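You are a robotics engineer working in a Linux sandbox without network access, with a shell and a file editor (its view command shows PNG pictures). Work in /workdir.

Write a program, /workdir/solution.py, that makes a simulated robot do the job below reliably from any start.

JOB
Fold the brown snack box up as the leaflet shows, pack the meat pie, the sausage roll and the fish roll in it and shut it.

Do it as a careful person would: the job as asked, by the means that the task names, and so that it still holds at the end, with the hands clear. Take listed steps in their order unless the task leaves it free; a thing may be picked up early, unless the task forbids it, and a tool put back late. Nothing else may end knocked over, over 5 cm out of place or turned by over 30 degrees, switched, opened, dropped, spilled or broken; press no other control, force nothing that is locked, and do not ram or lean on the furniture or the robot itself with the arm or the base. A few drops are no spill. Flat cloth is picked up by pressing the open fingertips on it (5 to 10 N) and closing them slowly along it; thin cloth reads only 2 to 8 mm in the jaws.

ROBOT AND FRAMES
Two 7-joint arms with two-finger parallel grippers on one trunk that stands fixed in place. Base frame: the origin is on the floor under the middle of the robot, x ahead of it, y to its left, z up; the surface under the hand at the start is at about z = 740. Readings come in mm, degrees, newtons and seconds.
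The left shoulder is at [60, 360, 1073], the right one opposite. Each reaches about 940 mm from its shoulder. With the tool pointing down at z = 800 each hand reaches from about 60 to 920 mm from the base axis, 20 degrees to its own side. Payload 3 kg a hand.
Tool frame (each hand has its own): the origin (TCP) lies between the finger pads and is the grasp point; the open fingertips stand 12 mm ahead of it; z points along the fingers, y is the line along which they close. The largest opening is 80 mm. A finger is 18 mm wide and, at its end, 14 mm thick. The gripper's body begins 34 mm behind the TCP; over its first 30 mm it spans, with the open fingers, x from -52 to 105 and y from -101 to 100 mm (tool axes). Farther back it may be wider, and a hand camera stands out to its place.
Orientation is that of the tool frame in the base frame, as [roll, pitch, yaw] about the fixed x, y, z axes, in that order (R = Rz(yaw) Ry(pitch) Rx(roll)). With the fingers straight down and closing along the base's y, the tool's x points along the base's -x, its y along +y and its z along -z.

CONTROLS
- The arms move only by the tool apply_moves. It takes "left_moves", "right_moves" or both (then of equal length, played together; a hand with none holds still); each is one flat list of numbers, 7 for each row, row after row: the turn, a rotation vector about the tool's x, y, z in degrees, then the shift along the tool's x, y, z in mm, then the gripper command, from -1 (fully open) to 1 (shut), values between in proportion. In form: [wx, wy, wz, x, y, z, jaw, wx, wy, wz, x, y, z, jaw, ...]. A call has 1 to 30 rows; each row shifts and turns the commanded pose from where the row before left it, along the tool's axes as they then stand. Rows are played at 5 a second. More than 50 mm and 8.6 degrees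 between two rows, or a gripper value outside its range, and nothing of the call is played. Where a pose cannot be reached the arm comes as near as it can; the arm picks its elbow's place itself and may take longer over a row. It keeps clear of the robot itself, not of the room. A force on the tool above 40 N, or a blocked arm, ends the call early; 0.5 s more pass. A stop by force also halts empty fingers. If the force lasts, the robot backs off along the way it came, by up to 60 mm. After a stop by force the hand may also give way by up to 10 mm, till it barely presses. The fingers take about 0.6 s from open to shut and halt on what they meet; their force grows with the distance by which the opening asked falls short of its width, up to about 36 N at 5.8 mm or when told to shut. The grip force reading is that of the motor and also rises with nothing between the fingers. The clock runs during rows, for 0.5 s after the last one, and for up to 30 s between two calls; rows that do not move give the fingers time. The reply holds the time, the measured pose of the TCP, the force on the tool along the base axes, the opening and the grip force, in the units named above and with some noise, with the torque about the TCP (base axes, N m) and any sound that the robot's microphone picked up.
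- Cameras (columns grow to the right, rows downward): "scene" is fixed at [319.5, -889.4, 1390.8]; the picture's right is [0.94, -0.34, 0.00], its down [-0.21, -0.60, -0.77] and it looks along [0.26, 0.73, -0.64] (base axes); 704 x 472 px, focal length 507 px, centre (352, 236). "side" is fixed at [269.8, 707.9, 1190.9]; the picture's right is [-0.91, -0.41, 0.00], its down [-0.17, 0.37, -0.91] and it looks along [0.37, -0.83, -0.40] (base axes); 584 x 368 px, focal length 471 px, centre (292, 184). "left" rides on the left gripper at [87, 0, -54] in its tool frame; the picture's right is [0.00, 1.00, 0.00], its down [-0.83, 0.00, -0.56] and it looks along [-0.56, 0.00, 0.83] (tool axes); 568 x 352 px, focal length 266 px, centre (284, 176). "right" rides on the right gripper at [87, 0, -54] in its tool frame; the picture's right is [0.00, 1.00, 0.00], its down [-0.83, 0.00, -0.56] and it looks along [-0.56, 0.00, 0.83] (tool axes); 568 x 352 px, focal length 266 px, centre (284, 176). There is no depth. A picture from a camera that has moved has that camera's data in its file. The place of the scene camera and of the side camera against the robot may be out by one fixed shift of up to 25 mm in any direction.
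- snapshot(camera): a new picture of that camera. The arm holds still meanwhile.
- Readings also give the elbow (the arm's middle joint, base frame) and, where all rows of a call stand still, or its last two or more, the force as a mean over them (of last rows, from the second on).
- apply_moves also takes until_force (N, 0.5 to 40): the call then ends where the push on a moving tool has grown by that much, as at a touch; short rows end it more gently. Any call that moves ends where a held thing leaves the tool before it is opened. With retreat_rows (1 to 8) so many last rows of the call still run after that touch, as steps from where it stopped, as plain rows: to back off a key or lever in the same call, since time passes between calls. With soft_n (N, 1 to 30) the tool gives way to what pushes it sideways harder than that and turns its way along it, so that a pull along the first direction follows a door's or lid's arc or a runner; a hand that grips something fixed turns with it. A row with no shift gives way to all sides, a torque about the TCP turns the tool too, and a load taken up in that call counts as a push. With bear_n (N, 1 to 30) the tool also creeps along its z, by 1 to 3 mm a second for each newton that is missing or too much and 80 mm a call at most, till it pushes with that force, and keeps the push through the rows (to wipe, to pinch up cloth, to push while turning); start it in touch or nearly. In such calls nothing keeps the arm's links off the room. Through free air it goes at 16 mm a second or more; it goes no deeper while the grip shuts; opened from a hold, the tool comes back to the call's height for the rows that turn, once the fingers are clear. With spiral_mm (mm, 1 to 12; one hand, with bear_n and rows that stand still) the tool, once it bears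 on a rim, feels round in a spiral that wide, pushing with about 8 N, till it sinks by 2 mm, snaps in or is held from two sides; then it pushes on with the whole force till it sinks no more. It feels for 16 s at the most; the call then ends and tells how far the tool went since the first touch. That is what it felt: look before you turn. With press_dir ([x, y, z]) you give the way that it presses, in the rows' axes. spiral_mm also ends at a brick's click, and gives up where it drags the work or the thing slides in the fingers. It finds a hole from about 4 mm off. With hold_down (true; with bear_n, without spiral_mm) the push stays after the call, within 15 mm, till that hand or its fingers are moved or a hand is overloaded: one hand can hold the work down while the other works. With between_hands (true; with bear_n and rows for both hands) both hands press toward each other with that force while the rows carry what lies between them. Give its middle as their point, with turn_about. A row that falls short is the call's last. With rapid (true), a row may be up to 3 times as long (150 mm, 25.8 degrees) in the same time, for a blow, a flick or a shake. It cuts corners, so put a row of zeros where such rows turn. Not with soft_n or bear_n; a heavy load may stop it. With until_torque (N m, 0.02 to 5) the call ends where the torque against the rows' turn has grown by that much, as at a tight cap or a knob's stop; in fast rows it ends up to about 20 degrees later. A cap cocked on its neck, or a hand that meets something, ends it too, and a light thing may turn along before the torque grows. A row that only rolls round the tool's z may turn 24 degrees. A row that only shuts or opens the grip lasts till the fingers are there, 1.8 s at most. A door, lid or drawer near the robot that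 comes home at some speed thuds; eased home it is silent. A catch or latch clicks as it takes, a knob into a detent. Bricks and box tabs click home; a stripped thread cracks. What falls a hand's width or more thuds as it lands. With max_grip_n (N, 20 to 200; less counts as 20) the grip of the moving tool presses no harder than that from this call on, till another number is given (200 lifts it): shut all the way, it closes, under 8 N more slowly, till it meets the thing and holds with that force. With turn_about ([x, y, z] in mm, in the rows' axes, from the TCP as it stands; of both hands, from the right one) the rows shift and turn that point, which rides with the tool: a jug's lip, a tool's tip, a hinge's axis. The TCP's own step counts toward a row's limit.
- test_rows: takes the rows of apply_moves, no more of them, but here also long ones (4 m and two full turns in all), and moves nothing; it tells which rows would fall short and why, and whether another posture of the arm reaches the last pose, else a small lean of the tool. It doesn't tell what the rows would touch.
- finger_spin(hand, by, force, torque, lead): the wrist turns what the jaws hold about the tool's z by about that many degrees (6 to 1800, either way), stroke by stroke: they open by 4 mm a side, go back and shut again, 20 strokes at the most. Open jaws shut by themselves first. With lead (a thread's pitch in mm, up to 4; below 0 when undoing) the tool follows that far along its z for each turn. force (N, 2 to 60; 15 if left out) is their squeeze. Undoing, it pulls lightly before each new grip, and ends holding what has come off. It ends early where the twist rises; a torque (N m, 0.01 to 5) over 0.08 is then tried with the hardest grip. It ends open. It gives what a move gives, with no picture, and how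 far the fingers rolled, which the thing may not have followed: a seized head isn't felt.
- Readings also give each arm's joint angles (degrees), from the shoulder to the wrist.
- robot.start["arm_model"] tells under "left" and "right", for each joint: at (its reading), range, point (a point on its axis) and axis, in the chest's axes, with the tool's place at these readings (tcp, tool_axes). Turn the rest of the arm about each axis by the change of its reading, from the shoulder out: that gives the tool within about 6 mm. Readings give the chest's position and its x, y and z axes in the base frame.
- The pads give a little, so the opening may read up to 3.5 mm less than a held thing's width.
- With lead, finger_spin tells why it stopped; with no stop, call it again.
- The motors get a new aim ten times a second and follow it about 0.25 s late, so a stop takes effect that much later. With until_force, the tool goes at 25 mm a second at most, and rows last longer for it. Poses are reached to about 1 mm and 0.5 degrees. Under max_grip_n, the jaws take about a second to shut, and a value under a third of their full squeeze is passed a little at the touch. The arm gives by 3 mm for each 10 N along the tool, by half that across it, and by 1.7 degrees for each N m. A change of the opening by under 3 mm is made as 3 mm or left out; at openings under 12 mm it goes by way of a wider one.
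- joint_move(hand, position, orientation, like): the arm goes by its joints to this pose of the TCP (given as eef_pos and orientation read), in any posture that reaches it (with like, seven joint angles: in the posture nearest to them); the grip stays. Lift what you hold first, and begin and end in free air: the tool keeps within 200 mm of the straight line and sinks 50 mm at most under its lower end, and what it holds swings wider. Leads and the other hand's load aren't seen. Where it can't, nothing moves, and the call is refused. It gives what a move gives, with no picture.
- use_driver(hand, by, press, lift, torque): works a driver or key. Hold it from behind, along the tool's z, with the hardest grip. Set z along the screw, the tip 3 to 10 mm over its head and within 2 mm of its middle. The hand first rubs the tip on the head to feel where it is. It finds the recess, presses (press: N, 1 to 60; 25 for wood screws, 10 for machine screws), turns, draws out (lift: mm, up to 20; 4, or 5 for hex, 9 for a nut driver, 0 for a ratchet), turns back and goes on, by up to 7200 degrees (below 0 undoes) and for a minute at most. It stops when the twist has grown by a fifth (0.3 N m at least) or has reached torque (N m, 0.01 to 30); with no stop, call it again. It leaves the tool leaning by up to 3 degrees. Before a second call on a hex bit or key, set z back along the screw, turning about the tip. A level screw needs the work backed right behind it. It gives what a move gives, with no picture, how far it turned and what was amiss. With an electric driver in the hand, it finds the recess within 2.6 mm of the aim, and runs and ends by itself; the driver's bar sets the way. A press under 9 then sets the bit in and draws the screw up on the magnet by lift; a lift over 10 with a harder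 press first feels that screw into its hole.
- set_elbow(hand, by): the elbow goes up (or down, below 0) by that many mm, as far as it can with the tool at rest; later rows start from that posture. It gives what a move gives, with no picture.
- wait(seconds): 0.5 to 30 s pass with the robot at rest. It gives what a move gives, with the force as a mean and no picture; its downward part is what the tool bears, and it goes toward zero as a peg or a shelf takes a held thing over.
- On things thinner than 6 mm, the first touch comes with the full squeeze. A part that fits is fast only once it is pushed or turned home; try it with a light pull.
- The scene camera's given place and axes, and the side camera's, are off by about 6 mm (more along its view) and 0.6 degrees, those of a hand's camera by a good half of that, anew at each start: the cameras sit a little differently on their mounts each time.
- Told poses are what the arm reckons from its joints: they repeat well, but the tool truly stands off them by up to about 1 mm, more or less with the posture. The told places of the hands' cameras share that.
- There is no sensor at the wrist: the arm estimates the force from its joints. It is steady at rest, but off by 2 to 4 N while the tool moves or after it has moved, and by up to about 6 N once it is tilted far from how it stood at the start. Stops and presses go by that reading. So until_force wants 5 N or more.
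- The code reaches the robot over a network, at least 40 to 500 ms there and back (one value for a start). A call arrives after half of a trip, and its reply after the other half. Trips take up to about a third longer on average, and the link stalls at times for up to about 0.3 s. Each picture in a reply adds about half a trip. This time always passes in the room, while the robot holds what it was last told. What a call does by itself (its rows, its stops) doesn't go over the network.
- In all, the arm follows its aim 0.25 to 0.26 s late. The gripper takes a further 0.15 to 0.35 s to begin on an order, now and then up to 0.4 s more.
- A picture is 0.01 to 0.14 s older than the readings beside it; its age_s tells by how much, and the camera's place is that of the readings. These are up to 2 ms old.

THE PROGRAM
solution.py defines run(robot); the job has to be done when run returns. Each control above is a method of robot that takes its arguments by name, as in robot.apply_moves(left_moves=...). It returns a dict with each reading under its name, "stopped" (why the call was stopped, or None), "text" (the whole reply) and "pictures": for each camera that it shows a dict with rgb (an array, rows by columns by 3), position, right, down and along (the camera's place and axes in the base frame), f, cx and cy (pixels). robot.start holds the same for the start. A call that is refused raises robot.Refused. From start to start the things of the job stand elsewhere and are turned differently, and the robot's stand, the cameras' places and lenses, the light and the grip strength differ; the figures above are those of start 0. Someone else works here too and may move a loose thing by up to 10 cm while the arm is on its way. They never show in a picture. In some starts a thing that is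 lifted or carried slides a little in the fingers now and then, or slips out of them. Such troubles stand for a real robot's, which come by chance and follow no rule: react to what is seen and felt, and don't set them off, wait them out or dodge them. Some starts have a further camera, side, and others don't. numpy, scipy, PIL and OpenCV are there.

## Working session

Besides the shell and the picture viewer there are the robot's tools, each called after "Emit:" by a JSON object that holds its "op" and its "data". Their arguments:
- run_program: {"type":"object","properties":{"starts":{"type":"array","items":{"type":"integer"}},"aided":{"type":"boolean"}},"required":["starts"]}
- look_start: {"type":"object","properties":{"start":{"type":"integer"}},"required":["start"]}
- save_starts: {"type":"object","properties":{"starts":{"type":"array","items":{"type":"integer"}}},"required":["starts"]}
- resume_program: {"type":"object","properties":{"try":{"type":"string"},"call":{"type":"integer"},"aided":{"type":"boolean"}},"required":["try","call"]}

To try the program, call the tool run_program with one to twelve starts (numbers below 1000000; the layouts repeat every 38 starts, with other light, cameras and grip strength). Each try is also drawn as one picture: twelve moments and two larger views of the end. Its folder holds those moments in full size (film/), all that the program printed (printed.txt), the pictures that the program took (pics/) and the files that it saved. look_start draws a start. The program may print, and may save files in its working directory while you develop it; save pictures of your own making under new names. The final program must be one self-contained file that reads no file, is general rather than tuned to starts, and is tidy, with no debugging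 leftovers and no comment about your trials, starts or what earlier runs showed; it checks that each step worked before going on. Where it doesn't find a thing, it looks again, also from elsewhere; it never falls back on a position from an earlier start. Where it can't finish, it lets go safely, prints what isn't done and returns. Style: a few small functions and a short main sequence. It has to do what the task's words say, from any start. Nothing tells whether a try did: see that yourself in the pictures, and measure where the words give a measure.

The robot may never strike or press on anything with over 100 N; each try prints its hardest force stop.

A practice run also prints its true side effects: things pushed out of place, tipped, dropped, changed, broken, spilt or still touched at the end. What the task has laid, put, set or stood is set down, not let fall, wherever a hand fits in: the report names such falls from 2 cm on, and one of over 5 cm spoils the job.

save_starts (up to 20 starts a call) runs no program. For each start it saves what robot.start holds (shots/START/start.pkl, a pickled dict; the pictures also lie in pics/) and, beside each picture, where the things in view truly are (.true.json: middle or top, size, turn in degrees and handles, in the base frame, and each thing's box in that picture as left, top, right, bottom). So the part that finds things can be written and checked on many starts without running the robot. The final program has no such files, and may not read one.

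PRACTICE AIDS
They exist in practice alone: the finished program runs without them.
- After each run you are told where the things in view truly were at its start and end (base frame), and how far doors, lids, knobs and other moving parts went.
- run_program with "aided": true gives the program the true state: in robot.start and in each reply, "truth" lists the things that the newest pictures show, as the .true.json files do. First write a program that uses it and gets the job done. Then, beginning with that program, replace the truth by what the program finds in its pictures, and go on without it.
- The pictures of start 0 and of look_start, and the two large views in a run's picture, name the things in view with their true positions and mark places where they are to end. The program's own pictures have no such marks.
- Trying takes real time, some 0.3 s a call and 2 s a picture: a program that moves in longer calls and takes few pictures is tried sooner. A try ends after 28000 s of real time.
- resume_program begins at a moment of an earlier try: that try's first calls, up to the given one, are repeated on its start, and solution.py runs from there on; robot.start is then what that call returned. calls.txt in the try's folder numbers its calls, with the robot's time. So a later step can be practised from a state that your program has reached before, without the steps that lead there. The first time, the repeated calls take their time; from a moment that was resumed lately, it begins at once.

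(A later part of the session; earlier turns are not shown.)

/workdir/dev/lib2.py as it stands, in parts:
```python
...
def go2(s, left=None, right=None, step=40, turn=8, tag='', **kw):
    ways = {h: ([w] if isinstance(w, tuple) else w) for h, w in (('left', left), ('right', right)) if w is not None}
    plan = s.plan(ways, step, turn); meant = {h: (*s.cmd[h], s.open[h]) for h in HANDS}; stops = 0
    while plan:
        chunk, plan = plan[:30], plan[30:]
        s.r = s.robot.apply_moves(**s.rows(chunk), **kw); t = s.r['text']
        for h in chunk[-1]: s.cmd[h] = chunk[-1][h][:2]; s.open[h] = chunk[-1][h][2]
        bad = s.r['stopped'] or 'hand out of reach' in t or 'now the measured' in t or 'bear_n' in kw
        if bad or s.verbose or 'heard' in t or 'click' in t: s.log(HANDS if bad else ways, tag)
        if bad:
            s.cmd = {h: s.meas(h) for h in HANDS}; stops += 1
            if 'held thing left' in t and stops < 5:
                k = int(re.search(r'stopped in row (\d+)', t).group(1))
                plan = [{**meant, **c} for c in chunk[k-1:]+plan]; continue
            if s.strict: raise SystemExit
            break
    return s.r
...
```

Emit:
{"op": "run_program", "data": {"starts": [23,36,0,5,8,9,10,11], "aided": true}}

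```text
start 23: the program ran to its end; ended at 794 s after 352 calls; force stops 0; side effects: none; picture: runs/104_start23/film.png
truly, at the start (base frame, mm): brown snack box middle [655.0, -108.0, 741.0], turned 151.0 degrees; meat pie middle [614.0, 199.0, 753.0], turned -153.0 degrees; brown snack box inside top [654.0, -110.0, 743.0], turned 151.0 degrees; sausage roll middle [795.0, 225.0, 753.0], turned 126.0 degrees; fish roll middle [564.0, 325.0, 752.0], turned -168.0 degrees; brown snack box right back ear middle [493.0, -158.0, 741.0], turned to 0.0 degrees (shut 90.0, open 0.0); brown snack box back wall middle [596.0, -216.0, 741.0], turned to -0.0 degrees (shut 90.0, open 0.0); brown snack box right lid wing middle [442.0, -270.0, 741.0], turned to 0.0 degrees (shut 90.0, open 0.0); brown snack box lid middle [538.0, -319.0, 741.0], turned to 0.0 degrees (shut 90.0, open 0.0); brown snack box right side middle [552.0, -51.0, 741.0], turned to 0.0 degrees (shut 90.0, open 0.0); brown snack box left back ear middle [699.0, -272.0, 741.0], turned to 0.0 degrees (shut 90.0, open 0.0); brown snack box left lid wing middle [631.0, -374.0, 741.0], turned to 0.0 degrees (shut 90.0, open 0.0); brown snack box lid flap middle [484.0, -418.0, 741.0], turned to 0.0 degrees (shut 90.0, open 0.0); brown snack box left side middle [759.0, -165.0, 741.0], turned to 0.0 degrees (shut 90.0, open 0.0); brown snack box right front ear middle [611.0, 56.0, 741.0], turned to -0.0 degrees (shut 90.0, open 0.0); brown snack box front wall middle [715.0, 0.0, 741.0], turned to -0.0 degrees (shut 90.0, open 0.0)
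truly, at the end (base frame, mm): brown snack box middle [587.0, -22.0, 741.0], turned 180.0 degrees; meat pie middle [549.0, -5.0, 756.0], turned 90.0 degrees; brown snack box inside top [587.0, -23.0, 743.0], turned 180.0 degrees; sausage roll middle [633.0, 0.0, 756.0], turned 90.0 degrees; fish roll middle [592.0, -82.0, 755.0], turned -180.0 degrees; brown snack box wall top middle [587.0, 72.0, 795.0], turned to 87.8 degrees (shut 90.0, open 0.0); brown snack box right front ear middle [525.0, 72.0, 768.0], turned to 89.6 degrees (shut 90.0, open 0.0); brown snack box front wall middle [587.0, 75.0, 768.0], turned to 89.5 degrees (shut 90.0, open 0.0); brown snack box inner wall middle [587.0, 68.0, 769.0], turned to 92.5 degrees (shut 90.0, open 0.0); brown snack box lid flap middle [587.0, 64.0, 768.0], turned to 85.4 degrees (shut 90.0, open 0.0); brown snack box right lid wing middle [500.0, -25.0, 772.0], turned to 91.3 degrees (shut 90.0, open 0.0); brown snack box right side middle [495.0, -22.0, 768.0], turned to 90.1 degrees (shut 90.0, open 0.0); brown snack box lid middle [587.0, -29.0, 792.0], turned to 93.3 degrees (shut 90.0, open 0.0); brown snack box left front ear middle [649.0, 71.0, 768.0], turned to 89.6 degrees (shut 90.0, open 0.0); brown snack box back wall middle [586.0, -119.0, 768.0], turned to 88.0 degrees (shut 90.0, open 0.0); brown snack box left back ear middle [649.0, -114.0, 768.0], turned to 91.8 degrees (shut 90.0, open 0.0)
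truly, parts that move: brown snack box right back ear turns from 90 (shut) to 0 (open) degrees: 0 at the start, -61.6 to 169.9 on the way, 92.2 at the end; brown snack box back wall turns from 90 (shut) to 0 (open) degrees: -0 at the start, -5.5 to 90.6 on the way, 88 at the end; brown snack box right lid wing turns from 90 (shut) to 0 (open) degrees: 0 at the start, 0 to 159.9 on the way, 91.3 at the end; brown snack box lid turns from 90 (shut) to 0 (open) degrees: 0 at the start, -2 to 93.3 on the way, 93.3 at the end; brown snack box right side turns from 90 (shut) to 0 (open) degrees: 0 at the start, 0 to 155.8 on the way, 90.1 at the end; brown snack box left back ear turns from 90 (shut) to 0 (open) degrees: 0 at the start, -55.3 to 166.6 on the way, 91.8 at the end; brown snack box left lid wing turns from 90 (shut) to 0 (open) degrees: 0 at the start, 0 to 155.9 on the way, 89.6 at the end; brown snack box lid flap turns from 90 (shut) to 0 (open) degrees: 0 at the start, 0 to 102.8 on the way, 85.4 at the end
The box is folded, packed and shut.

start 36: the program ran to its end; ended at 803 s after 369 calls; force stops 0; side effects: none; picture: runs/104_start36/film.png
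truly, at the start (base frame, mm): brown snack box middle [660.0, -168.0, 741.0], turned 163.0 degrees; meat pie middle [511.0, 125.0, 753.0], turned 138.0 degrees; brown snack box inside top [660.0, -170.0, 743.0], turned 163.0 degrees; sausage roll middle [654.0, 133.0, 753.0], turned 121.0 degrees; fish roll middle [752.0, 389.0, 752.0], turned 4.0 degrees; brown snack box back wall middle [625.0, -286.0, 741.0], turned to -0.0 degrees (shut 90.0, open 0.0); brown snack box right back ear middle [512.0, -252.0, 741.0], turned to 0.0 degrees (shut 90.0, open 0.0); brown snack box right side middle [547.0, -134.0, 741.0], turned to 0.0 degrees (shut 90.0, open 0.0); brown snack box left back ear middle [738.0, -319.0, 741.0], turned to 0.0 degrees (shut 90.0, open 0.0); brown snack box lid middle [591.0, -399.0, 741.0], turned to 0.0 degrees (shut 90.0, open 0.0); brown snack box left side middle [773.0, -202.0, 741.0], turned to 0.0 degrees (shut 90.0, open 0.0); brown snack box right lid wing middle [486.0, -372.0, 741.0], turned to 0.0 degrees (shut 90.0, open 0.0); brown snack box left lid wing middle [693.0, -433.0, 741.0], turned to 0.0 degrees (shut 90.0, open 0.0); brown snack box front wall middle [695.0, -50.0, 741.0], turned to -0.0 degrees (shut 90.0, open 0.0); brown snack box right front ear middle [582.0, -17.0, 741.0], turned to -0.0 degrees (shut 90.0, open 0.0); brown snack box wall top middle [704.0, -21.0, 741.0], turned to -0.0 degrees (shut 90.0, open 0.0)
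truly, at the end (base frame, mm): brown snack box middle [538.0, -18.0, 741.0], turned 179.0 degrees; meat pie middle [503.0, -2.0, 756.0], turned 89.0 degrees; brown snack box inside top [538.0, -20.0, 743.0], turned 179.0 degrees; sausage roll middle [584.0, -1.0, 756.0], turned 90.0 degrees; fish roll middle [540.0, -82.0, 755.0], turned 0.0 degrees; brown snack box wall top middle [540.0, 75.0, 795.0], turned to 84.9 degrees (shut 90.0, open 0.0); brown snack box right front ear middle [478.0, 77.0, 768.0], turned to 89.6 degrees (shut 90.0, open 0.0); brown snack box front wall middle [540.0, 79.0, 768.0], turned to 89.5 degrees (shut 90.0, open 0.0); brown snack box inner wall middle [540.0, 72.0, 769.0], turned to 95.3 degrees (shut 90.0, open 0.0); brown snack box lid flap middle [540.0, 68.0, 768.0], turned to 85.8 degrees (shut 90.0, open 0.0); brown snack box right lid wing middle [452.0, -20.0, 771.0], turned to 93.1 degrees (shut 90.0, open 0.0); brown snack box right side middle [446.0, -16.0, 768.0], turned to 90.1 degrees (shut 90.0, open 0.0); brown snack box lid middle [538.0, -25.0, 792.0], turned to 93.1 degrees (shut 90.0, open 0.0); brown snack box left front ear middle [602.0, 74.0, 768.0], turned to 89.6 degrees (shut 90.0, open 0.0); brown snack box back wall middle [536.0, -115.0, 768.0], turned to 88.3 degrees (shut 90.0, open 0.0); brown snack box left back ear middle [599.0, -110.0, 768.0], turned to 94.3 degrees (shut 90.0, open 0.0)
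truly, parts that move: brown snack box back wall turns from 90 (shut) to 0 (open) degrees: -0 at the start, -4.9 to 90.6 on the way, 88.3 at the end; brown snack box right back ear turns from 90 (shut) to 0 (open) degrees: 0 at the start, -69.7 to 168.9 on the way, 94.8 at the end; brown snack box right side turns from 90 (shut) to 0 (open) degrees: 0 at the start, 0 to 158.3 on the way, 90.1 at the end; brown snack box left back ear turns from 90 (shut) to 0 (open) degrees: 0 at the start, -53.9 to 166.5 on the way, 94.3 at the end; brown snack box lid turns from 90 (shut) to 0 (open) degrees: 0 at the start, -2.2 to 93.1 on the way, 93.1 at the end; brown snack box left side turns from 90 (shut) to 0 (open) degrees: 0 at the start, 0 to 154.8 on the way, 89.6 at the end; brown snack box right lid wing turns from 90 (shut) to 0 (open) degrees: 0 at the start, 0 to 163.7 on the way, 93.1 at the end; brown snack box left lid wing turns from 90 (shut) to 0 (open) degrees: 0 at the start, 0 to 155.8 on the way, 89.5 at the end
The box is folded, packed and shut.

start 0: the program ran to its end; ended at 856 s after 399 calls; force stops 0; side effects: sn pie broken; picture: runs/104_start0/film.png
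truly, at the start (base frame, mm): brown snack box middle [600.0, -181.0, 741.0], turned 175.0 degrees; meat pie middle [554.0, 151.0, 753.0], turned 83.0 degrees; brown snack box inside top [600.0, -183.0, 743.0], turned 175.0 degrees; sausage roll middle [784.0, 65.0, 753.0], turned 99.0 degrees; fish roll middle [585.0, 277.0, 752.0], turned -7.0 degrees; brown snack box back wall middle [591.0, -304.0, 741.0], turned to -0.0 degrees (shut 90.0, open 0.0); brown snack box right back ear middle [473.0, -294.0, 741.0], turned to 0.0 degrees (shut 90.0, open 0.0); brown snack box lid middle [581.0, -421.0, 741.0], turned to 0.0 degrees (shut 90.0, open 0.0); brown snack box right lid wing middle [473.0, -416.0, 741.0], turned to 0.0 degrees (shut 90.0, open 0.0); brown snack box right side middle [483.0, -171.0, 741.0], turned to 0.0 degrees (shut 90.0, open 0.0); brown snack box left back ear middle [708.0, -312.0, 741.0], turned to 0.0 degrees (shut 90.0, open 0.0); brown snack box left lid wing middle [689.0, -433.0, 741.0], turned to 0.0 degrees (shut 90.0, open 0.0); brown snack box left side middle [718.0, -190.0, 741.0], turned to 0.0 degrees (shut 90.0, open 0.0); brown snack box lid flap middle [572.0, -534.0, 741.0], turned to 0.0 degrees (shut 90.0, open 0.0); brown snack box front wall middle [610.0, -58.0, 741.0], turned to -0.0 degrees (shut 90.0, open 0.0); brown snack box right front ear middle [493.0, -49.0, 741.0], turned to -0.0 degrees (shut 90.0, open 0.0)
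truly, at the end (base frame, mm): brown snack box middle [501.0, -18.0, 741.0], turned 180.0 degrees; meat pie middle [462.0, 0.0, 756.0], turned 89.0 degrees; brown snack box inside top [501.0, -20.0, 743.0], turned 180.0 degrees; sausage roll middle [546.0, 2.0, 756.0], turned 89.0 degrees; fish roll middle [504.0, -79.0, 755.0], turned 0.0 degrees; brown snack box wall top middle [501.0, 76.0, 795.0], turned to 86.2 degrees (shut 90.0, open 0.0); brown snack box right front ear middle [439.0, 76.0, 768.0], turned to 89.6 degrees (shut 90.0, open 0.0); brown snack box front wall middle [502.0, 79.0, 768.0], turned to 89.5 degrees (shut 90.0, open 0.0); brown snack box inner wall middle [501.0, 72.0, 769.0], turned to 94.0 degrees (shut 90.0, open 0.0); brown snack box lid flap middle [501.0, 68.0, 767.0], turned to 85.5 degrees (shut 90.0, open 0.0); brown snack box right side middle [409.0, -17.0, 768.0], turned to 90.0 degrees (shut 90.0, open 0.0); brown snack box right lid wing middle [414.0, -21.0, 771.0], turned to 91.4 degrees (shut 90.0, open 0.0); brown snack box lid middle [501.0, -24.0, 792.0], turned to 93.3 degrees (shut 90.0, open 0.0); brown snack box left front ear middle [564.0, 75.0, 768.0], turned to 89.6 degrees (shut 90.0, open 0.0); brown snack box back wall middle [500.0, -115.0, 768.0], turned to 88.4 degrees (shut 90.0, open 0.0); brown snack box left back ear middle [563.0, -109.0, 768.0], turned to 95.7 degrees (shut 90.0, open 0.0)
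truly, parts that move: brown snack box back wall turns from 90 (shut) to 0 (open) degrees: -0 at the start, -7.7 to 90.6 on the way, 88.4 at the end; brown snack box right back ear turns from 90 (shut) to 0 (open) degrees: 0 at the start, -72.3 to 167.2 on the way, 95.4 at the end; brown snack box lid turns from 90 (shut) to 0 (open) degrees: 0 at the start, -2.1 to 93.3 on the way, 93.3 at the end; brown snack box right lid wing turns from 90 (shut) to 0 (open) degrees: 0 at the start, 0 to 160.3 on the way, 91.4 at the end; brown snack box right side turns from 90 (shut) to 0 (open) degrees: 0 at the start, 0 to 159.1 on the way, 90 at the end; brown snack box left back ear turns from 90 (shut) to 0 (open) degrees: 0 at the start, -53.4 to 169.3 on the way, 95.7 at the end; brown snack box left lid wing turns from 90 (shut) to 0 (open) degrees: 0 at the start, 0 to 162.1 on the way, 92.6 at the end; brown snack box left side turns from 90 (shut) to 0 (open) degrees: 0 at the start, 0 to 154.7 on the way, 89.6 at the end
Could not pack the meat pie: the meat pie does not stay in the fingers.
The box is folded, packed and shut.

start 5: the program ran to its end; ended at 915 s after 411 calls; force stops 0; side effects: sn fish broken; picture: runs/104_start5/film.png
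truly, at the start (base frame, mm): brown snack box middle [650.0, 5.0, 741.0], turned 149.0 degrees; meat pie middle [466.0, 334.0, 753.0], turned -9.0 degrees; brown snack box inside top [649.0, 3.0, 743.0], turned 149.0 degrees; sausage roll middle [494.0, 210.0, 753.0], turned -108.0 degrees; fish roll middle [610.0, 278.0, 752.0], turned -15.0 degrees; brown snack box right back ear middle [486.0, -40.0, 741.0], turned to 0.0 degrees (shut 90.0, open 0.0); brown snack box right lid wing middle [432.0, -150.0, 741.0], turned to 0.0 degrees (shut 90.0, open 0.0); brown snack box back wall middle [587.0, -101.0, 741.0], turned to -0.0 degrees (shut 90.0, open 0.0); brown snack box right side middle [549.0, 65.0, 741.0], turned to 0.0 degrees (shut 90.0, open 0.0); brown snack box lid middle [527.0, -202.0, 741.0], turned to 0.0 degrees (shut 90.0, open 0.0); brown snack box left back ear middle [689.0, -161.0, 741.0], turned to 0.0 degrees (shut 90.0, open 0.0); brown snack box right front ear middle [612.0, 170.0, 741.0], turned to -0.0 degrees (shut 90.0, open 0.0); brown snack box left lid wing middle [617.0, -261.0, 741.0], turned to 0.0 degrees (shut 90.0, open 0.0); brown snack box lid flap middle [468.0, -300.0, 741.0], turned to 0.0 degrees (shut 90.0, open 0.0); brown snack box left side middle [752.0, -56.0, 741.0], turned to 0.0 degrees (shut 90.0, open 0.0); brown snack box front wall middle [714.0, 111.0, 741.0], turned to -0.0 degrees (shut 90.0, open 0.0)
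truly, at the end (base frame, mm): brown snack box middle [501.0, -20.0, 741.0], turned 180.0 degrees; meat pie middle [464.0, -3.0, 756.0], turned -91.0 degrees; brown snack box inside top [501.0, -21.0, 743.0], turned 180.0 degrees; sausage roll middle [546.0, 3.0, 756.0], turned -90.0 degrees; fish roll middle [507.0, -79.0, 755.0], turned 0.0 degrees; brown snack box wall top middle [502.0, 74.0, 795.0], turned to 89.3 degrees (shut 90.0, open 0.0); brown snack box right front ear middle [440.0, 74.0, 768.0], turned to 89.6 degrees (shut 90.0, open 0.0); brown snack box front wall middle [502.0, 77.0, 768.0], turned to 89.5 degrees (shut 90.0, open 0.0); brown snack box inner wall middle [502.0, 71.0, 768.0], turned to 90.9 degrees (shut 90.0, open 0.0); brown snack box lid flap middle [502.0, 66.0, 767.0], turned to 84.8 degrees (shut 90.0, open 0.0); brown snack box right side middle [410.0, -19.0, 768.0], turned to 89.9 degrees (shut 90.0, open 0.0); brown snack box right lid wing middle [415.0, -23.0, 771.0], turned to 93.5 degrees (shut 90.0, open 0.0); brown snack box lid middle [501.0, -26.0, 792.0], turned to 93.8 degrees (shut 90.0, open 0.0); brown snack box left front ear middle [564.0, 73.0, 768.0], turned to 89.6 degrees (shut 90.0, open 0.0); brown snack box back wall middle [500.0, -117.0, 768.0], turned to 88.0 degrees (shut 90.0, open 0.0); brown snack box left back ear middle [563.0, -112.0, 768.0], turned to 92.1 degrees (shut 90.0, open 0.0)
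truly, parts that move: brown snack box right back ear turns from 90 (shut) to 0 (open) degrees: 0 at the start, -71.2 to 168.8 on the way, 92.3 at the end; brown snack box right lid wing turns from 90 (shut) to 0 (open) degrees: 0 at the start, 0 to 164 on the way, 93.5 at the end; brown snack box back wall turns from 90 (shut) to 0 (open) degrees: -0 at the start, -6.3 to 90.6 on the way, 88 at the end; brown snack box right side turns from 90 (shut) to 0 (open) degrees: 0 at the start, 0 to 158.8 on the way, 89.9 at the end; brown snack box lid turns from 90 (shut) to 0 (open) degrees: 0 at the start, -2 to 93.8 on the way, 93.8 at the end; brown snack box left back ear turns from 90 (shut) to 0 (open) degrees: 0 at the start, -54.5 to 167.2 on the way, 92.1 at the end; brown snack box right front ear turns from 90 (shut) to 0 (open) degrees: -0 at the start, -71.3 to 144.4 on the way, 89.6 at the end; brown snack box left lid wing turns from 90 (shut) to 0 (open) degrees: 0 at the start, 0 to 159.7 on the way, 91.2 at the end
Could not pack the sausage roll: the sausage roll does not lie in its place.
The box is folded, packed and shut.

start 8: the program ran to its end; ended at 883 s after 415 calls; force stops 0; side effects: none; picture: runs/104_start8/film.png
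truly, at the start (base frame, mm): brown snack box middle [568.0, -195.0, 741.0], turned -152.0 degrees; meat pie middle [491.0, 98.0, 753.0], turned 4.0 degrees; brown snack box inside top [569.0, -197.0, 743.0], turned -152.0 degrees; sausage roll middle [575.0, 204.0, 753.0], turned 20.0 degrees; fish roll middle [705.0, 138.0, 752.0], turned -25.0 degrees; brown snack box back wall middle [627.0, -304.0, 741.0], turned to -0.0 degrees (shut 90.0, open 0.0); brown snack box right back ear middle [523.0, -359.0, 741.0], turned to 0.0 degrees (shut 90.0, open 0.0); brown snack box lid middle [683.0, -408.0, 741.0], turned to 0.0 degrees (shut 90.0, open 0.0); brown snack box right side middle [464.0, -252.0, 741.0], turned to 0.0 degrees (shut 90.0, open 0.0); brown snack box right lid wing middle [590.0, -462.0, 741.0], turned to 0.0 degrees (shut 90.0, open 0.0); brown snack box left back ear middle [730.0, -247.0, 741.0], turned to 0.0 degrees (shut 90.0, open 0.0); brown snack box left side middle [672.0, -139.0, 741.0], turned to 0.0 degrees (shut 90.0, open 0.0); brown snack box left lid wing middle [779.0, -359.0, 741.0], turned to 0.0 degrees (shut 90.0, open 0.0); brown snack box front wall middle [509.0, -87.0, 741.0], turned to -0.0 degrees (shut 90.0, open 0.0); brown snack box lid flap middle [737.0, -507.0, 741.0], turned to 0.0 degrees (shut 90.0, open 0.0); brown snack box inner wall middle [481.0, -35.0, 741.0], turned to -0.0 degrees (shut 90.0, open 0.0)
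truly, at the end (base frame, mm): brown snack box middle [496.0, -16.0, 741.0], turned -180.0 degrees; meat pie middle [460.0, 2.0, 756.0], turned -90.0 degrees; brown snack box inside top [496.0, -18.0, 743.0], turned -180.0 degrees; sausage roll middle [542.0, 4.0, 756.0], turned -89.0 degrees; fish roll middle [502.0, -76.0, 755.0], turned 1.0 degrees; brown snack box wall top middle [496.0, 78.0, 795.0], turned to 85.6 degrees (shut 90.0, open 0.0); brown snack box right front ear middle [434.0, 77.0, 768.0], turned to 89.6 degrees (shut 90.0, open 0.0); brown snack box front wall middle [496.0, 81.0, 768.0], turned to 89.5 degrees (shut 90.0, open 0.0); brown snack box inner wall middle [496.0, 74.0, 769.0], turned to 94.9 degrees (shut 90.0, open 0.0); brown snack box lid flap middle [496.0, 70.0, 770.0], turned to 86.1 degrees (shut 90.0, open 0.0); brown snack box right lid wing middle [410.0, -20.0, 772.0], turned to 91.8 degrees (shut 90.0, open 0.0); brown snack box right side middle [405.0, -17.0, 768.0], turned to 90.1 degrees (shut 90.0, open 0.0); brown snack box lid middle [496.0, -22.0, 793.0], turned to 92.5 degrees (shut 90.0, open 0.0); brown snack box left front ear middle [558.0, 78.0, 768.0], turned to 89.6 degrees (shut 90.0, open 0.0); brown snack box back wall middle [497.0, -113.0, 768.0], turned to 88.4 degrees (shut 90.0, open 0.0); brown snack box left back ear middle [559.0, -106.0, 768.0], turned to 95.3 degrees (shut 90.0, open 0.0)
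truly, parts that move: brown snack box back wall turns from 90 (shut) to 0 (open) degrees: -0 at the start, -3.3 to 90.7 on the way, 88.4 at the end; brown snack box right back ear turns from 90 (shut) to 0 (open) degrees: 0 at the start, -72.5 to 168.2 on the way, 95.8 at the end; brown snack box lid turns from 90 (shut) to 0 (open) degrees: 0 at the start, -2.1 to 92.5 on the way, 92.5 at the end; brown snack box right side turns from 90 (shut) to 0 (open) degrees: 0 at the start, 0 to 159.2 on the way, 90.1 at the end; brown snack box right lid wing turns from 90 (shut) to 0 (open) degrees: 0 at the start, 0 to 160.8 on the way, 91.8 at the end; brown snack box left back ear turns from 90 (shut) to 0 (open) degrees: 0 at the start, -54.7 to 169.7 on the way, 95.3 at the end; brown snack box left side turns from 90 (shut) to 0 (open) degrees: 0 at the start, 0 to 155.3 on the way, 89.3 at the end; brown snack box left lid wing turns from 90 (shut) to 0 (open) degrees: 0 at the start, 0 to 159.9 on the way, 91.4 at the end
The box is folded, packed and shut.

start 9: the program ran to its end; ended at 723 s after 324 calls; force stops 0; side effects: none; picture: runs/104_start9/film.png
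truly, at the start (base frame, mm): brown snack box middle [593.0, -34.0, 741.0], turned -176.0 degrees; meat pie middle [476.0, 369.0, 753.0], turned 4.0 degrees; brown snack box inside top [593.0, -36.0, 743.0], turned -176.0 degrees; sausage roll middle [702.0, 378.0, 753.0], turned -8.0 degrees; fish roll middle [612.0, 264.0, 752.0], turned 41.0 degrees; brown snack box left back ear middle [719.0, -149.0, 741.0], turned to 0.0 degrees (shut 90.0, open 0.0); brown snack box back wall middle [601.0, -157.0, 741.0], turned to -0.0 degrees (shut 90.0, open 0.0); brown snack box left side middle [711.0, -26.0, 741.0], turned to 0.0 degrees (shut 90.0, open 0.0); brown snack box left lid wing middle [717.0, -271.0, 741.0], turned to 0.0 degrees (shut 90.0, open 0.0); brown snack box lid middle [609.0, -275.0, 741.0], turned to 0.0 degrees (shut 90.0, open 0.0); brown snack box right back ear middle [483.0, -165.0, 741.0], turned to 0.0 degrees (shut 90.0, open 0.0); leaflet middle [952.0, -94.0, 873.0], turned -97.0 degrees; brown snack box right side middle [475.0, -42.0, 741.0], turned to 0.0 degrees (shut 90.0, open 0.0); brown snack box left front ear middle [702.0, 96.0, 741.0], turned to -0.0 degrees (shut 90.0, open 0.0); brown snack box front wall middle [584.0, 89.0, 741.0], turned to -0.0 degrees (shut 90.0, open 0.0); brown snack box inner wall middle [580.0, 148.0, 741.0], turned to -0.0 degrees (shut 90.0, open 0.0)
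truly, at the end (base frame, mm): brown snack box middle [497.0, -19.0, 741.0], turned -180.0 degrees; meat pie middle [459.0, 0.0, 756.0], turned -90.0 degrees; brown snack box inside top [497.0, -21.0, 743.0], turned -180.0 degrees; sausage roll middle [543.0, 3.0, 756.0], turned -90.0 degrees; fish roll middle [501.0, -80.0, 755.0], turned 0.0 degrees; brown snack box wall top middle [497.0, 74.0, 795.0], turned to 89.3 degrees (shut 90.0, open 0.0); brown snack box right front ear middle [435.0, 74.0, 768.0], turned to 89.6 degrees (shut 90.0, open 0.0); brown snack box front wall middle [497.0, 78.0, 768.0], turned to 89.5 degrees (shut 90.0, open 0.0); brown snack box lid flap middle [497.0, 67.0, 770.0], turned to 87.0 degrees (shut 90.0, open 0.0); brown snack box inner wall middle [497.0, 71.0, 768.0], turned to 90.6 degrees (shut 90.0, open 0.0); brown snack box right lid wing middle [411.0, -22.0, 772.0], turned to 92.7 degrees (shut 90.0, open 0.0); brown snack box right side middle [405.0, -19.0, 768.0], turned to 89.8 degrees (shut 90.0, open 0.0); brown snack box lid middle [497.0, -25.0, 793.0], turned to 92.3 degrees (shut 90.0, open 0.0); brown snack box left front ear middle [559.0, 74.0, 768.0], turned to 89.6 degrees (shut 90.0, open 0.0); brown snack box back wall middle [497.0, -116.0, 768.0], turned to 88.5 degrees (shut 90.0, open 0.0); brown snack box left back ear middle [559.0, -109.0, 768.0], turned to 96.4 degrees (shut 90.0, open 0.0)
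truly, parts that move: brown snack box left back ear turns from 90 (shut) to 0 (open) degrees: 0 at the start, -54.3 to 170.4 on the way, 96.4 at the end; brown snack box back wall turns from 90 (shut) to 0 (open) degrees: -0 at the start, -6.5 to 90.6 on the way, 88.5 at the end; brown snack box left side turns from 90 (shut) to 0 (open) degrees: 0 at the start, 0 to 155.2 on the way, 89.5 at the end; brown snack box left lid wing turns from 90 (shut) to 0 (open) degrees: 0 at the start, 0 to 162.5 on the way, 92.4 at the end; brown snack box lid turns from 90 (shut) to 0 (open) degrees: 0 at the start, -2 to 92.3 on the way, 92.3 at the end; brown snack box right back ear turns from 90 (shut) to 0 (open) degrees: 0 at the start, -72.5 to 167 on the way, 95 at the end; brown snack box right side turns from 90 (shut) to 0 (open) degrees: 0 at the start, 0 to 159.2 on the way, 89.8 at the end; brown snack box left front ear turns from 90 (shut) to 0 (open) degrees: -0 at the start, -59.8 to 144 on the way, 89.6 at the end
The box is folded, packed and shut.

start 10: the program ran to its end; ended at 771 s after 350 calls; force stops 0; side effects: none; picture: runs/104_start10/film.png
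truly, at the start (base frame, mm): brown snack box middle [720.0, -16.0, 741.0], turned -173.0 degrees; meat pie middle [531.0, 339.0, 753.0], turned 15.0 degrees; brown snack box inside top [720.0, -18.0, 743.0], turned -173.0 degrees; sausage roll middle [646.0, 388.0, 753.0], turned -81.0 degrees; fish roll middle [711.0, 264.0, 752.0], turned 174.0 degrees; brown snack box right back ear middle [618.0, -152.0, 741.0], turned to 0.0 degrees (shut 90.0, open 0.0); brown snack box back wall middle [735.0, -138.0, 741.0], turned to -0.0 degrees (shut 90.0, open 0.0); brown snack box right side middle [603.0, -31.0, 741.0], turned to 0.0 degrees (shut 90.0, open 0.0); brown snack box right lid wing middle [644.0, -272.0, 741.0], turned to 0.0 degrees (shut 90.0, open 0.0); brown snack box lid middle [750.0, -255.0, 741.0], turned to 0.0 degrees (shut 90.0, open 0.0); brown snack box left back ear middle [852.0, -122.0, 741.0], turned to 0.0 degrees (shut 90.0, open 0.0); brown snack box left lid wing middle [858.0, -245.0, 741.0], turned to 0.0 degrees (shut 90.0, open 0.0); brown snack box left side middle [837.0, -1.0, 741.0], turned to 0.0 degrees (shut 90.0, open 0.0); brown snack box right front ear middle [587.0, 91.0, 741.0], turned to -0.0 degrees (shut 90.0, open 0.0); brown snack box inner wall middle [697.0, 165.0, 741.0], turned to -0.0 degrees (shut 90.0, open 0.0); brown snack box lid flap middle [765.0, -368.0, 741.0], turned to 0.0 degrees (shut 90.0, open 0.0)
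truly, at the end (base frame, mm): brown snack box middle [539.0, -22.0, 741.0], turned 180.0 degrees; meat pie middle [503.0, -3.0, 756.0], turned -91.0 degrees; brown snack box inside top [539.0, -23.0, 743.0], turned 180.0 degrees; sausage roll middle [586.0, 1.0, 756.0], turned -89.0 degrees; fish roll middle [544.0, -81.0, 755.0], turned -179.0 degrees; brown snack box wall top middle [540.0, 72.0, 795.0], turned to 88.3 degrees (shut 90.0, open 0.0); brown snack box right front ear middle [477.0, 72.0, 768.0], turned to 89.6 degrees (shut 90.0, open 0.0); brown snack box front wall middle [540.0, 75.0, 768.0], turned to 89.5 degrees (shut 90.0, open 0.0); brown snack box inner wall middle [540.0, 69.0, 769.0], turned to 92.2 degrees (shut 90.0, open 0.0); brown snack box lid flap middle [540.0, 64.0, 766.0], turned to 85.0 degrees (shut 90.0, open 0.0); brown snack box right side middle [448.0, -21.0, 768.0], turned to 89.9 degrees (shut 90.0, open 0.0); brown snack box right lid wing middle [453.0, -25.0, 771.0], turned to 92.9 degrees (shut 90.0, open 0.0); brown snack box lid middle [539.0, -28.0, 791.0], turned to 93.4 degrees (shut 90.0, open 0.0); brown snack box left front ear middle [602.0, 72.0, 768.0], turned to 89.6 degrees (shut 90.0, open 0.0); brown snack box back wall middle [539.0, -119.0, 768.0], turned to 88.4 degrees (shut 90.0, open 0.0); brown snack box left back ear middle [602.0, -112.0, 768.0], turned to 95.6 degrees (shut 90.0, open 0.0)
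truly, parts that move: brown snack box right back ear turns from 90 (shut) to 0 (open) degrees: 0 at the start, -71.9 to 167.8 on the way, 95.5 at the end; brown snack box back wall turns from 90 (shut) to 0 (open) degrees: -0 at the start, -4.7 to 90.6 on the way, 88.4 at the end; brown snack box right side turns from 90 (shut) to 0 (open) degrees: 0 at the start, 0 to 159 on the way, 89.9 at the end; brown snack box right lid wing turns from 90 (shut) to 0 (open) degrees: 0 at the start, 0 to 163.4 on the way, 92.9 at the end; brown snack box lid turns from 90 (shut) to 0 (open) degrees: 0 at the start, -2.1 to 93.4 on the way, 93.4 at the end; brown snack box left back ear turns from 90 (shut) to 0 (open) degrees: 0 at the start, -54.2 to 168.9 on the way, 95.6 at the end; brown snack box left lid wing turns from 90 (shut) to 0 (open) degrees: 0 at the start, 0 to 155.7 on the way, 89.5 at the end; brown snack box left side turns from 90 (shut) to 0 (open) degrees: 0 at the start, 0 to 155.2 on the way, 89.7 at the end
The box is folded, packed and shut.

start 11: the program ran to its end; ended at 805 s after 350 calls; force stops 0; side effects: none; picture: runs/104_start11/film.png
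truly, at the start (base frame, mm): brown snack box middle [520.0, -19.0, 741.0], turned -178.0 degrees; meat pie middle [501.0, 292.0, 753.0], turned -92.0 degrees; brown snack box inside top [520.0, -20.0, 743.0], turned -178.0 degrees; sausage roll middle [424.0, 291.0, 753.0], turned -93.0 degrees; fish roll middle [641.0, 339.0, 752.0], turned 149.0 degrees; brown snack box left back ear middle [642.0, -137.0, 741.0], turned to 0.0 degrees (shut 90.0, open 0.0); brown snack box left side middle [638.0, -15.0, 741.0], turned to 0.0 degrees (shut 90.0, open 0.0); brown snack box back wall middle [524.0, -142.0, 741.0], turned to -0.0 degrees (shut 90.0, open 0.0); brown snack box left lid wing middle [636.0, -260.0, 741.0], turned to 0.0 degrees (shut 90.0, open 0.0); brown snack box lid middle [528.0, -260.0, 741.0], turned to 0.0 degrees (shut 90.0, open 0.0); brown snack box right back ear middle [406.0, -145.0, 741.0], turned to 0.0 degrees (shut 90.0, open 0.0); brown snack box left front ear middle [634.0, 108.0, 741.0], turned to -0.0 degrees (shut 90.0, open 0.0); brown snack box inner wall middle [514.0, 164.0, 741.0], turned to -0.0 degrees (shut 90.0, open 0.0); leaflet middle [939.0, -87.0, 873.0], turned -106.0 degrees; brown snack box right side middle [402.0, -23.0, 741.0], turned to 0.0 degrees (shut 90.0, open 0.0); brown snack box front wall middle [516.0, 105.0, 741.0], turned to -0.0 degrees (shut 90.0, open 0.0)
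truly, at the end (base frame, mm): brown snack box middle [494.0, -16.0, 741.0], turned -179.0 degrees; meat pie middle [456.0, 0.0, 756.0], turned -90.0 degrees; brown snack box inside top [494.0, -18.0, 743.0], turned -179.0 degrees; sausage roll middle [540.0, 2.0, 756.0], turned -89.0 degrees; fish roll middle [497.0, -79.0, 755.0], turned -179.0 degrees; brown snack box wall top middle [493.0, 78.0, 795.0], turned to 86.3 degrees (shut 90.0, open 0.0); brown snack box right front ear middle [431.0, 77.0, 768.0], turned to 89.6 degrees (shut 90.0, open 0.0); brown snack box front wall middle [493.0, 81.0, 768.0], turned to 89.5 degrees (shut 90.0, open 0.0); brown snack box inner wall middle [493.0, 74.0, 769.0], turned to 93.9 degrees (shut 90.0, open 0.0); brown snack box lid flap middle [493.0, 70.0, 766.0], turned to 84.3 degrees (shut 90.0, open 0.0); brown snack box right side middle [402.0, -17.0, 768.0], turned to 90.4 degrees (shut 90.0, open 0.0); brown snack box right lid wing middle [407.0, -21.0, 770.0], turned to 91.8 degrees (shut 90.0, open 0.0); brown snack box lid middle [494.0, -23.0, 791.0], turned to 94.3 degrees (shut 90.0, open 0.0); brown snack box left front ear middle [555.0, 78.0, 768.0], turned to 89.6 degrees (shut 90.0, open 0.0); brown snack box back wall middle [495.0, -113.0, 768.0], turned to 87.8 degrees (shut 90.0, open 0.0); brown snack box left back ear middle [557.0, -109.0, 768.0], turned to 89.7 degrees (shut 90.0, open 0.0)
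truly, parts that move: brown snack box left back ear turns from 90 (shut) to 0 (open) degrees: 0 at the start, -53.8 to 167.8 on the way, 89.7 at the end; brown snack box left side turns from 90 (shut) to 0 (open) degrees: 0 at the start, 0 to 155.1 on the way, 89.4 at the end; brown snack box back wall turns from 90 (shut) to 0 (open) degrees: -0 at the start, -5.8 to 90.6 on the way, 87.8 at the end; brown snack box left lid wing turns from 90 (shut) to 0 (open) degrees: 0 at the start, 0 to 163.9 on the way, 93.6 at the end; brown snack box lid turns from 90 (shut) to 0 (open) degrees: 0 at the start, -2.1 to 94.3 on the way, 94.3 at the end; brown snack box right back ear turns from 90 (shut) to 0 (open) degrees: 0 at the start, -72.4 to 168.4 on the way, 89.9 at the end; brown snack box left front ear turns from 90 (shut) to 0 (open) degrees: -0 at the start, -59.3 to 143.4 on the way, 89.6 at the end; brown snack box inner wall turns from 90 (shut) to 0 (open) degrees: -0 at the start, -9.2 to 107.2 on the way, 93.9 at the end
Could not pack the meat pie: the meat pie does not lie in its place.
The box is folded, packed and shut.
```

```bash
cd /workdir; for s in 0 5 11; do echo "== $s"; awk '/clear the table/,/lay the card/; /pack the meat/,/shut the lid/' runs/104_start$s/log.txt | grep -v ' look ' | sed -e 's/| R [^|]*|//' -e 's/stopped in//' -e 's/  */ /g' | cut -c1-170; done
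```

```text
== 0
[26] clear the table
 [36] sight z=150 meat pie [554.7 152.6 -96.5] off [1.5 3.3 0.3] err [-1.7 0.5] 0
 [39] sight z=42 meat pie [555.4 154.8 -96.9] off [2.2 0.4 0.4] err [-3.9 0.9] 0
 [42.9] L -73,330,2,-92,0,0,51 e -2,1,0 F 2,-1,-1 48.8/4 q 16,6,-9,-67 row 1 (left hand): the held thing left the tool; the commanded pose is now the measured one
 hold 51.0 51.2 1.0 moved 1.7 of 76 ('meat pie', 16.0)
 [51.6] L 100,444,4,-85,0,0,51 e 1,0,6 F 3,0,-1 50.8/1 q 4,6,-6,-77 row 2 (left hand): the force on the tool changed by as much as was asked; the commanded pose now lies 
 [63] sight z=150 sausage roll [785.8 63.2 -80.9] off [0.9 0.1 0.1] err [2.1 1.5] 0
 [66] sight z=42 sausage roll [786.6 58.9 -80.9] off [4.3 0.2 0. ] err [6.4 1.6] 0
 hold 35.4 34.6 1.5 moved 0.9 of 100 ('sausage roll', 17.0)
[85] lay the card along the edge
[643] pack the meat pie
 [653] sight z=150 sausage roll [785.5 395.5 -90.3] off [3.2 0.4 0.1] err [2.5 1.5] -0
 [655] sight z=150 meat pie [737.1 249.5 -91.4] off [2.5 4.8 1. ] err [-1.5 1.1] -0
 [658] sight z=42 meat pie [737.6 251.5 -91.5] off [2. 0.4 0.1] err [-3.5 1.5] -1
 [663.0] L 239,272,20,-91,0,0,51 e 0,-1,-17 F 3,0,-1 51.2/1 q -6,18,-22,-70 row 1 (left hand): the held thing left the tool; the commanded pose is now the measured one
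 hold 51.0 51.2 0.8 moved 13.6 of 78 ('meat pie', 17.0)
 [669.1] L 239,272,2,-91,0,0,50 e 0,0,0 F 3,-1,0 43.2/11 q -6,18,-22,-70 row 1 (left hand): the held thing left the tool; the commanded pose is now the measured one
 hold 49.7 50.2 0.5 moved 14.3 of 80 ('meat pie', 14.0)
 [676.9] L 239,272,20,-91,0,0,48 e 0,0,-16 F 2,-1,-1 48.5/1 q -7,18,-22,-70 row 1 (left hand): the held thing left the tool; the commanded pose is now the measured one
 hold 48.4 48.5 1.6 moved -17.9 of 78 ('meat pie', 15.0)
 FAILED the meat pie does not stay in the fingers
 [700] sight z=150 sausage roll [785.7 395.5 -90.2] off [3.6 0.5 0.5] err [2.5 1.6] -0
 [702] sight z=150 meat pie [738.2 249.4 -92. ] off [2. 6.5 2.2] err [-1.4 1.2] 0
 [705] sight z=42 meat pie [701.3 288.6 -92.8] off [38. 38.2 0.8] err [7.2 3.6] 0
 [708] sight z=150 meat pie [699.4 298.2 -92.9] off [9.4 2.4 0.1] err [-2.2 1.2] 0
 [711] sight z=42 meat pie [699.5 300.1 -92.6] off [1.9 0.1 0.4] err [-4.1 1.3] 0
 [715.0] L 200,320,2,-93,0,0,47 e 0,-1,0 F 3,-2,0 40.6/11 q -17,23,-30,-69 row 1 (left hand): the held thing left the tool; the commanded pose is now the measured one
 hold 47.1 47.2 0.9 moved 0.8 of 79 ('meat pie', 18.0)
 [730.4] L -37,19,7,-90,0,0,47 e -1,0,1 F 2,0,2 47.2/1 q 14,25,-34,-24 row 3 (left hand): the force on the tool changed by as much as was asked; the commanded pose now li
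 [734] sight z=150 meat pie [457.6 -5.5 -89.8] off [2.2 4.5 0.1] err [1.5 0.6] 0
[734] pack the sausage roll
 [743] sight z=150 sausage roll [785.9 395.4 -90.4] off [3.8 0.3 0.3] err [2.6 1.9] -0
 [746] sight z=42 sausage roll [785.6 391.7 -90.3] off [3.8 0.3 0.1] err [6.3 1.7] -0
 [750.5] L 287,417,2,-90,0,0,35 e 0,0,1 F 2,-2,0 35.6/2 q -15,16,-19,-84 row 1 (left hand): the held thing left the tool; the commanded pose is now the measured one
 hold 35.4 35.3 1.6 moved 0.4 of 101 ('sausage roll', 17.0)
 [767.5] L 46,19,7,-90,0,0,35 e 1,-2,18 F 1,-1,0 35.6/2 q 16,20,-24,-37 row 2 (left hand): the force on the tool changed by as much as was asked; the commanded pose now l
 [769.8] L 46,19,7,-90,0,0,35 e 0,0,6 F 1,-1,-1 35.6/3 q 17,20,-25,-37 row 2 (left hand): the force on the tool changed by as much as was asked; the commanded pose now li
 [774] sight z=150 sausage roll [547.2 -9.3 -90.2] off [6.1 2.1 0.3] err [8.3 0.2] -0
[774] pack the fish roll
 [782] sight z=150 fish roll [588. 277.2 -7. ] off [1.7 0.2 0.1] err [2.9 0.5] 0
 [785] sight z=42 fish roll [590.6 277.2 -7.3] off [2.7 0.4 0.3] err [5.6 0.9] -0
 hold 27.9 28.1 1.1 moved 1.0 of 124 ('fish roll', 18.0)
 [804] sight z=150 fish roll [509.6 -81.9 -0.4] off [1.4 0.4 0.5] err [3.6 0.1] -0
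[808] shut the lid
== 5
[26] clear the table
 [36] sight z=150 fish roll [610.7 278.4 -14.8] off [2. 0.7 0.1] err [0.6 0.5] 0
 [40] sight z=42 fish roll [613.7 277.9 -14.9] off [3. 0.3 0.1] err [3.6 0.8] 0
 hold 27.9 28.1 0.0 moved 20.7 of 120 ('fish roll', -1.0)
 hold 26.6 27.0 0.6 moved 22.0 of 122 ('fish roll', 0.0)
 hold 25.3 25.5 2.1 moved 0.0 of 122 ('fish roll', 17.0)
 [77] sight z=150 sausage roll [ 492.3 208.6 -108. ] off [3.4 0.1 0.4] err [ 1.9 -1.2] 0
 [80] sight z=42 None [ 492.3 208.6 -108. ] off [0. 0. 0.] None
 [83] sight z=150 sausage roll [ 436.4 172. -108.1] off [52. 41.9 0.1] err [ 2.7 -1.8] -0
 [85] sight z=150 sausage roll [ 437.3 172.5 -108. ] off [0.7 0.7 0.1] err [ 2. -1.2] 0
 [88] sight z=42 sausage roll [ 436. 167.9 -108. ] off [4.7 0.2 0. ] err [ 6.7 -1. ] -0
 hold 35.4 34.6 1.8 moved 0.0 of 108 ('sausage roll', 18.0)
[108] lay the card along the edge
[705] pack the meat pie
 [714] sight z=150 meat pie [462.7 335.2 -8.2] off [1. 1.9 0.1] err [-3.5 0.7] 1
 [718] sight z=42 meat pie [461. 335.5 -8.2] off [1.7 0.1 0. ] err [-5.2 0.8] 1
 hold 51.0 51.7 1.8 moved 0.8 of 71 ('meat pie', 18.0)
 [733.7] L -37,19,7,-90,0,0,51 e -1,1,0 F 0,2,2 51.7/2 q 5,33,-44,-17 row 3 (left hand): the force on the tool changed by as much as was asked; the commanded pose now lie
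 [738] sight z=150 meat pie [456.8 -12. -91.5] off [7.7 2.6 1.8] err [3. 0.8] -1
[738] pack the sausage roll
 [747] sight z=150 sausage roll [446.1 468.8 -90.1] off [5.1 0.2 0.3] err [ 2.2 -0.9] -0
 [751] sight z=42 sausage roll [446. 465.2 -89.9] off [3.6 0.1 0.2] err [ 5.8 -1. ] 0
 hold 35.4 35.7 0.0 moved 23.9 of 109 ('sausage roll', -1.0)
 hold 34.1 34.6 1.2 moved 0.3 of 110 ('sausage roll', 18.0)
 [774.5] L 46,19,7,-90,0,0,34 e 1,0,17 F 0,0,2 34.2/0 q 23,14,-17,-41 row 2 (left hand): the force on the tool changed by as much as was asked; the commanded pose now lie
 [776.6] L 46,19,7,-90,0,0,34 e 0,0,15 F 0,1,1 34.2/0 q 23,14,-17,-41 row 1 (left hand): the force on the tool changed by as much as was asked; the commanded pose now lie
 [782] sight z=150 meat pie [462.1 -7.4 -90.5] off [ 3.2 80.3 0.8] err [ 1.4 -0.9] 1
 FAILED the sausage roll does not lie in its place
 [798] sight z=150 sausage roll [448.1 467.9 -89.1] off [4.7 0.3 0.4] err [ 2.1 -0.9] -0
 [802] sight z=42 sausage roll [448.4 463.7 -89.2] off [4.2 0.2 0. ] err [ 6.3 -0.7] -0
 hold 34.1 34.6 1.2 moved 1.5 of 102 ('sausage roll', 18.0)
 [818.9] L 46,19,7,-90,0,0,34 e 0,0,1 F -1,0,2 34.2/1 q 36,0,0,-53 row 3 (left hand): the force on the tool changed by as much as was asked; the commanded pose now lies o
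 [823] sight z=150 sausage roll [543.5 -7.3 -89.9] off [6. 1.1 0.2] err [ 7.3 -2.5] 0
[823] pack the fish roll
 [833] sight z=150 fish roll [663.5 396.1 -89.8] off [4.2 0.9 0.1] err [ 0.9 -0.5] 0
 [836] sight z=42 fish roll [663.4 392.9 -89.5] off [3.2 0.1 0.3] err [ 4.1 -0.6] 0
 [841.2] L 164,416,20,-90,0,0,25 e -1,1,-16 F -1,1,0 25.5/2 q 14,-16,21,-107 row 1 (left hand): the held thing left the tool; the commanded pose is now the measured one
 hold 25.3 25.5 2.1 moved 0.2 of 121 ('fish roll', 18.0)
 [858] sight z=150 fish roll [505. -79.1 -0.2] off [2.4 1.1 0.1] err [-2. 1.9] -0
[865] shut the lid
== 11
[27] clear the table
[33] lay the card along the edge
[594] pack the meat pie
 [616] sight z=150 meat pie [ 519.8 361. -115.3] off [10.5 20.7 24.6] err [-2. 0.7] 1
 [618] sight z=150 meat pie [ 521.5 360. -115.8] off [0.1 2. 0.5] err [-2. 1.9] 0
 [621] sight z=42 meat pie [ 523. 362.4 -115.7] off [2.8 0.3 0.1] err [-4.8 2.2] 0
 [625.5] L 22,383,2,-116,0,0,51 e 0,0,-1 F -1,-1,3 50.4/25 q -16,12,-23,-99 row 1 (left hand): the held thing left the tool; the commanded pose is now the measured one
 hold 51.0 51.5 1.3 moved -4.8 of 75 ('meat pie', 13.0)
 [638.5] L -37,19,7,-90,0,0,51 e 0,1,1 F -1,-1,1 50.5/0 q 23,16,-24,-31 row 3 (left hand): the force on the tool changed by as much as was asked; the commanded pose now l
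 [643] sight z=150 None [460.5 -3.3 -90.3] off [0. 0. 0.] None
 FAILED the meat pie does not lie in its place
 [659] sight z=150 meat pie [ 538.1 365.1 -116.2] off [5. 1.3 1.6] err [-1.9 1.3] -0
 [662] sight z=42 meat pie [ 539.7 367.2 -116.4] off [2.6 0.5 0.2] err [-4.5 1.9] -0
 [667.0] L 52,386,20,-117,0,0,51 e 1,0,-16 F 1,-2,-2 50.9/1 q -1,0,-1,-116 row 1 (left hand): the held thing left the tool; the commanded pose is now the measured one
 hold 51.0 50.9 1.8 moved 1.2 of 74 ('meat pie', 17.0)
 [678.2] L -37,19,7,-90,0,0,51 e 1,0,1 F 0,0,2 50.9/2 q 38,4,-5,-43 row 3 (left hand): the force on the tool changed by as much as was asked; the commanded pose now lies 
 [683] sight z=150 meat pie [452.9 -5.7 -89.4] off [3. 1.8 0.1] err [0.8 1.9] -0
[683] pack the sausage roll
 [692] sight z=150 sausage roll [425.5 288.2 -93.5] off [3.3 1.1 0.2] err [2.7 1.7] -0
 [695] sight z=42 sausage roll [424.8 285. -93.5] off [3.3 0.4 0. ] err [6. 1.2] -0
 [699.4] L -62,310,2,-94,0,0,35 e 0,1,1 F -1,-1,3 35.3/1 q 25,-6,31,-106 row 1 (left hand): the held thing left the tool; the commanded pose is now the measured one
 hold 35.4 35.5 1.4 moved 0.6 of 94 ('sausage roll', 18.0)
 [710.3] L 46,19,7,-90,0,0,35 e 0,0,17 F 0,0,-1 35.3/1 q 52,-14,17,-63 row 2 (left hand): the force on the tool changed by as much as was asked; the commanded pose now li
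 [712.9] L 46,19,7,-90,0,0,35 e 0,0,3 F 0,0,2 35.3/1 q 51,-13,17,-63 row 2 (left hand): the force on the tool changed by as much as was asked; the commanded pose now lies
 [717] sight z=150 sausage roll [541.6 -7.1 -90.1] off [5.6 3.9 0.9] err [7.1 0.5] -1
[717] pack the fish roll
 [726] sight z=150 fish roll [643.6 337.4 -31.6] off [0.6 0.7 0. ] err [ 3.1 -0. ] -1
 [729] sight z=42 fish roll [645.3 336.1 -31.8] off [2.1 0.1 0.2] err [ 5.2 -0.2] -1
 [732.9] L 157,356,2,-32,0,0,28 e 0,1,1 F -2,0,2 27.7/2 q 28,-24,33,-52 row 1 (left hand): the held thing left the tool; the commanded pose is now the measured one
 hold 27.9 27.6 1.5 moved 0.9 of 119 ('fish roll', 17.0)
 [749] sight z=150 fish roll [502.9 -80.9 0.2] off [1.2 0.1 0.6] err [3.9 0. ] -1
[756] shut the lid
```

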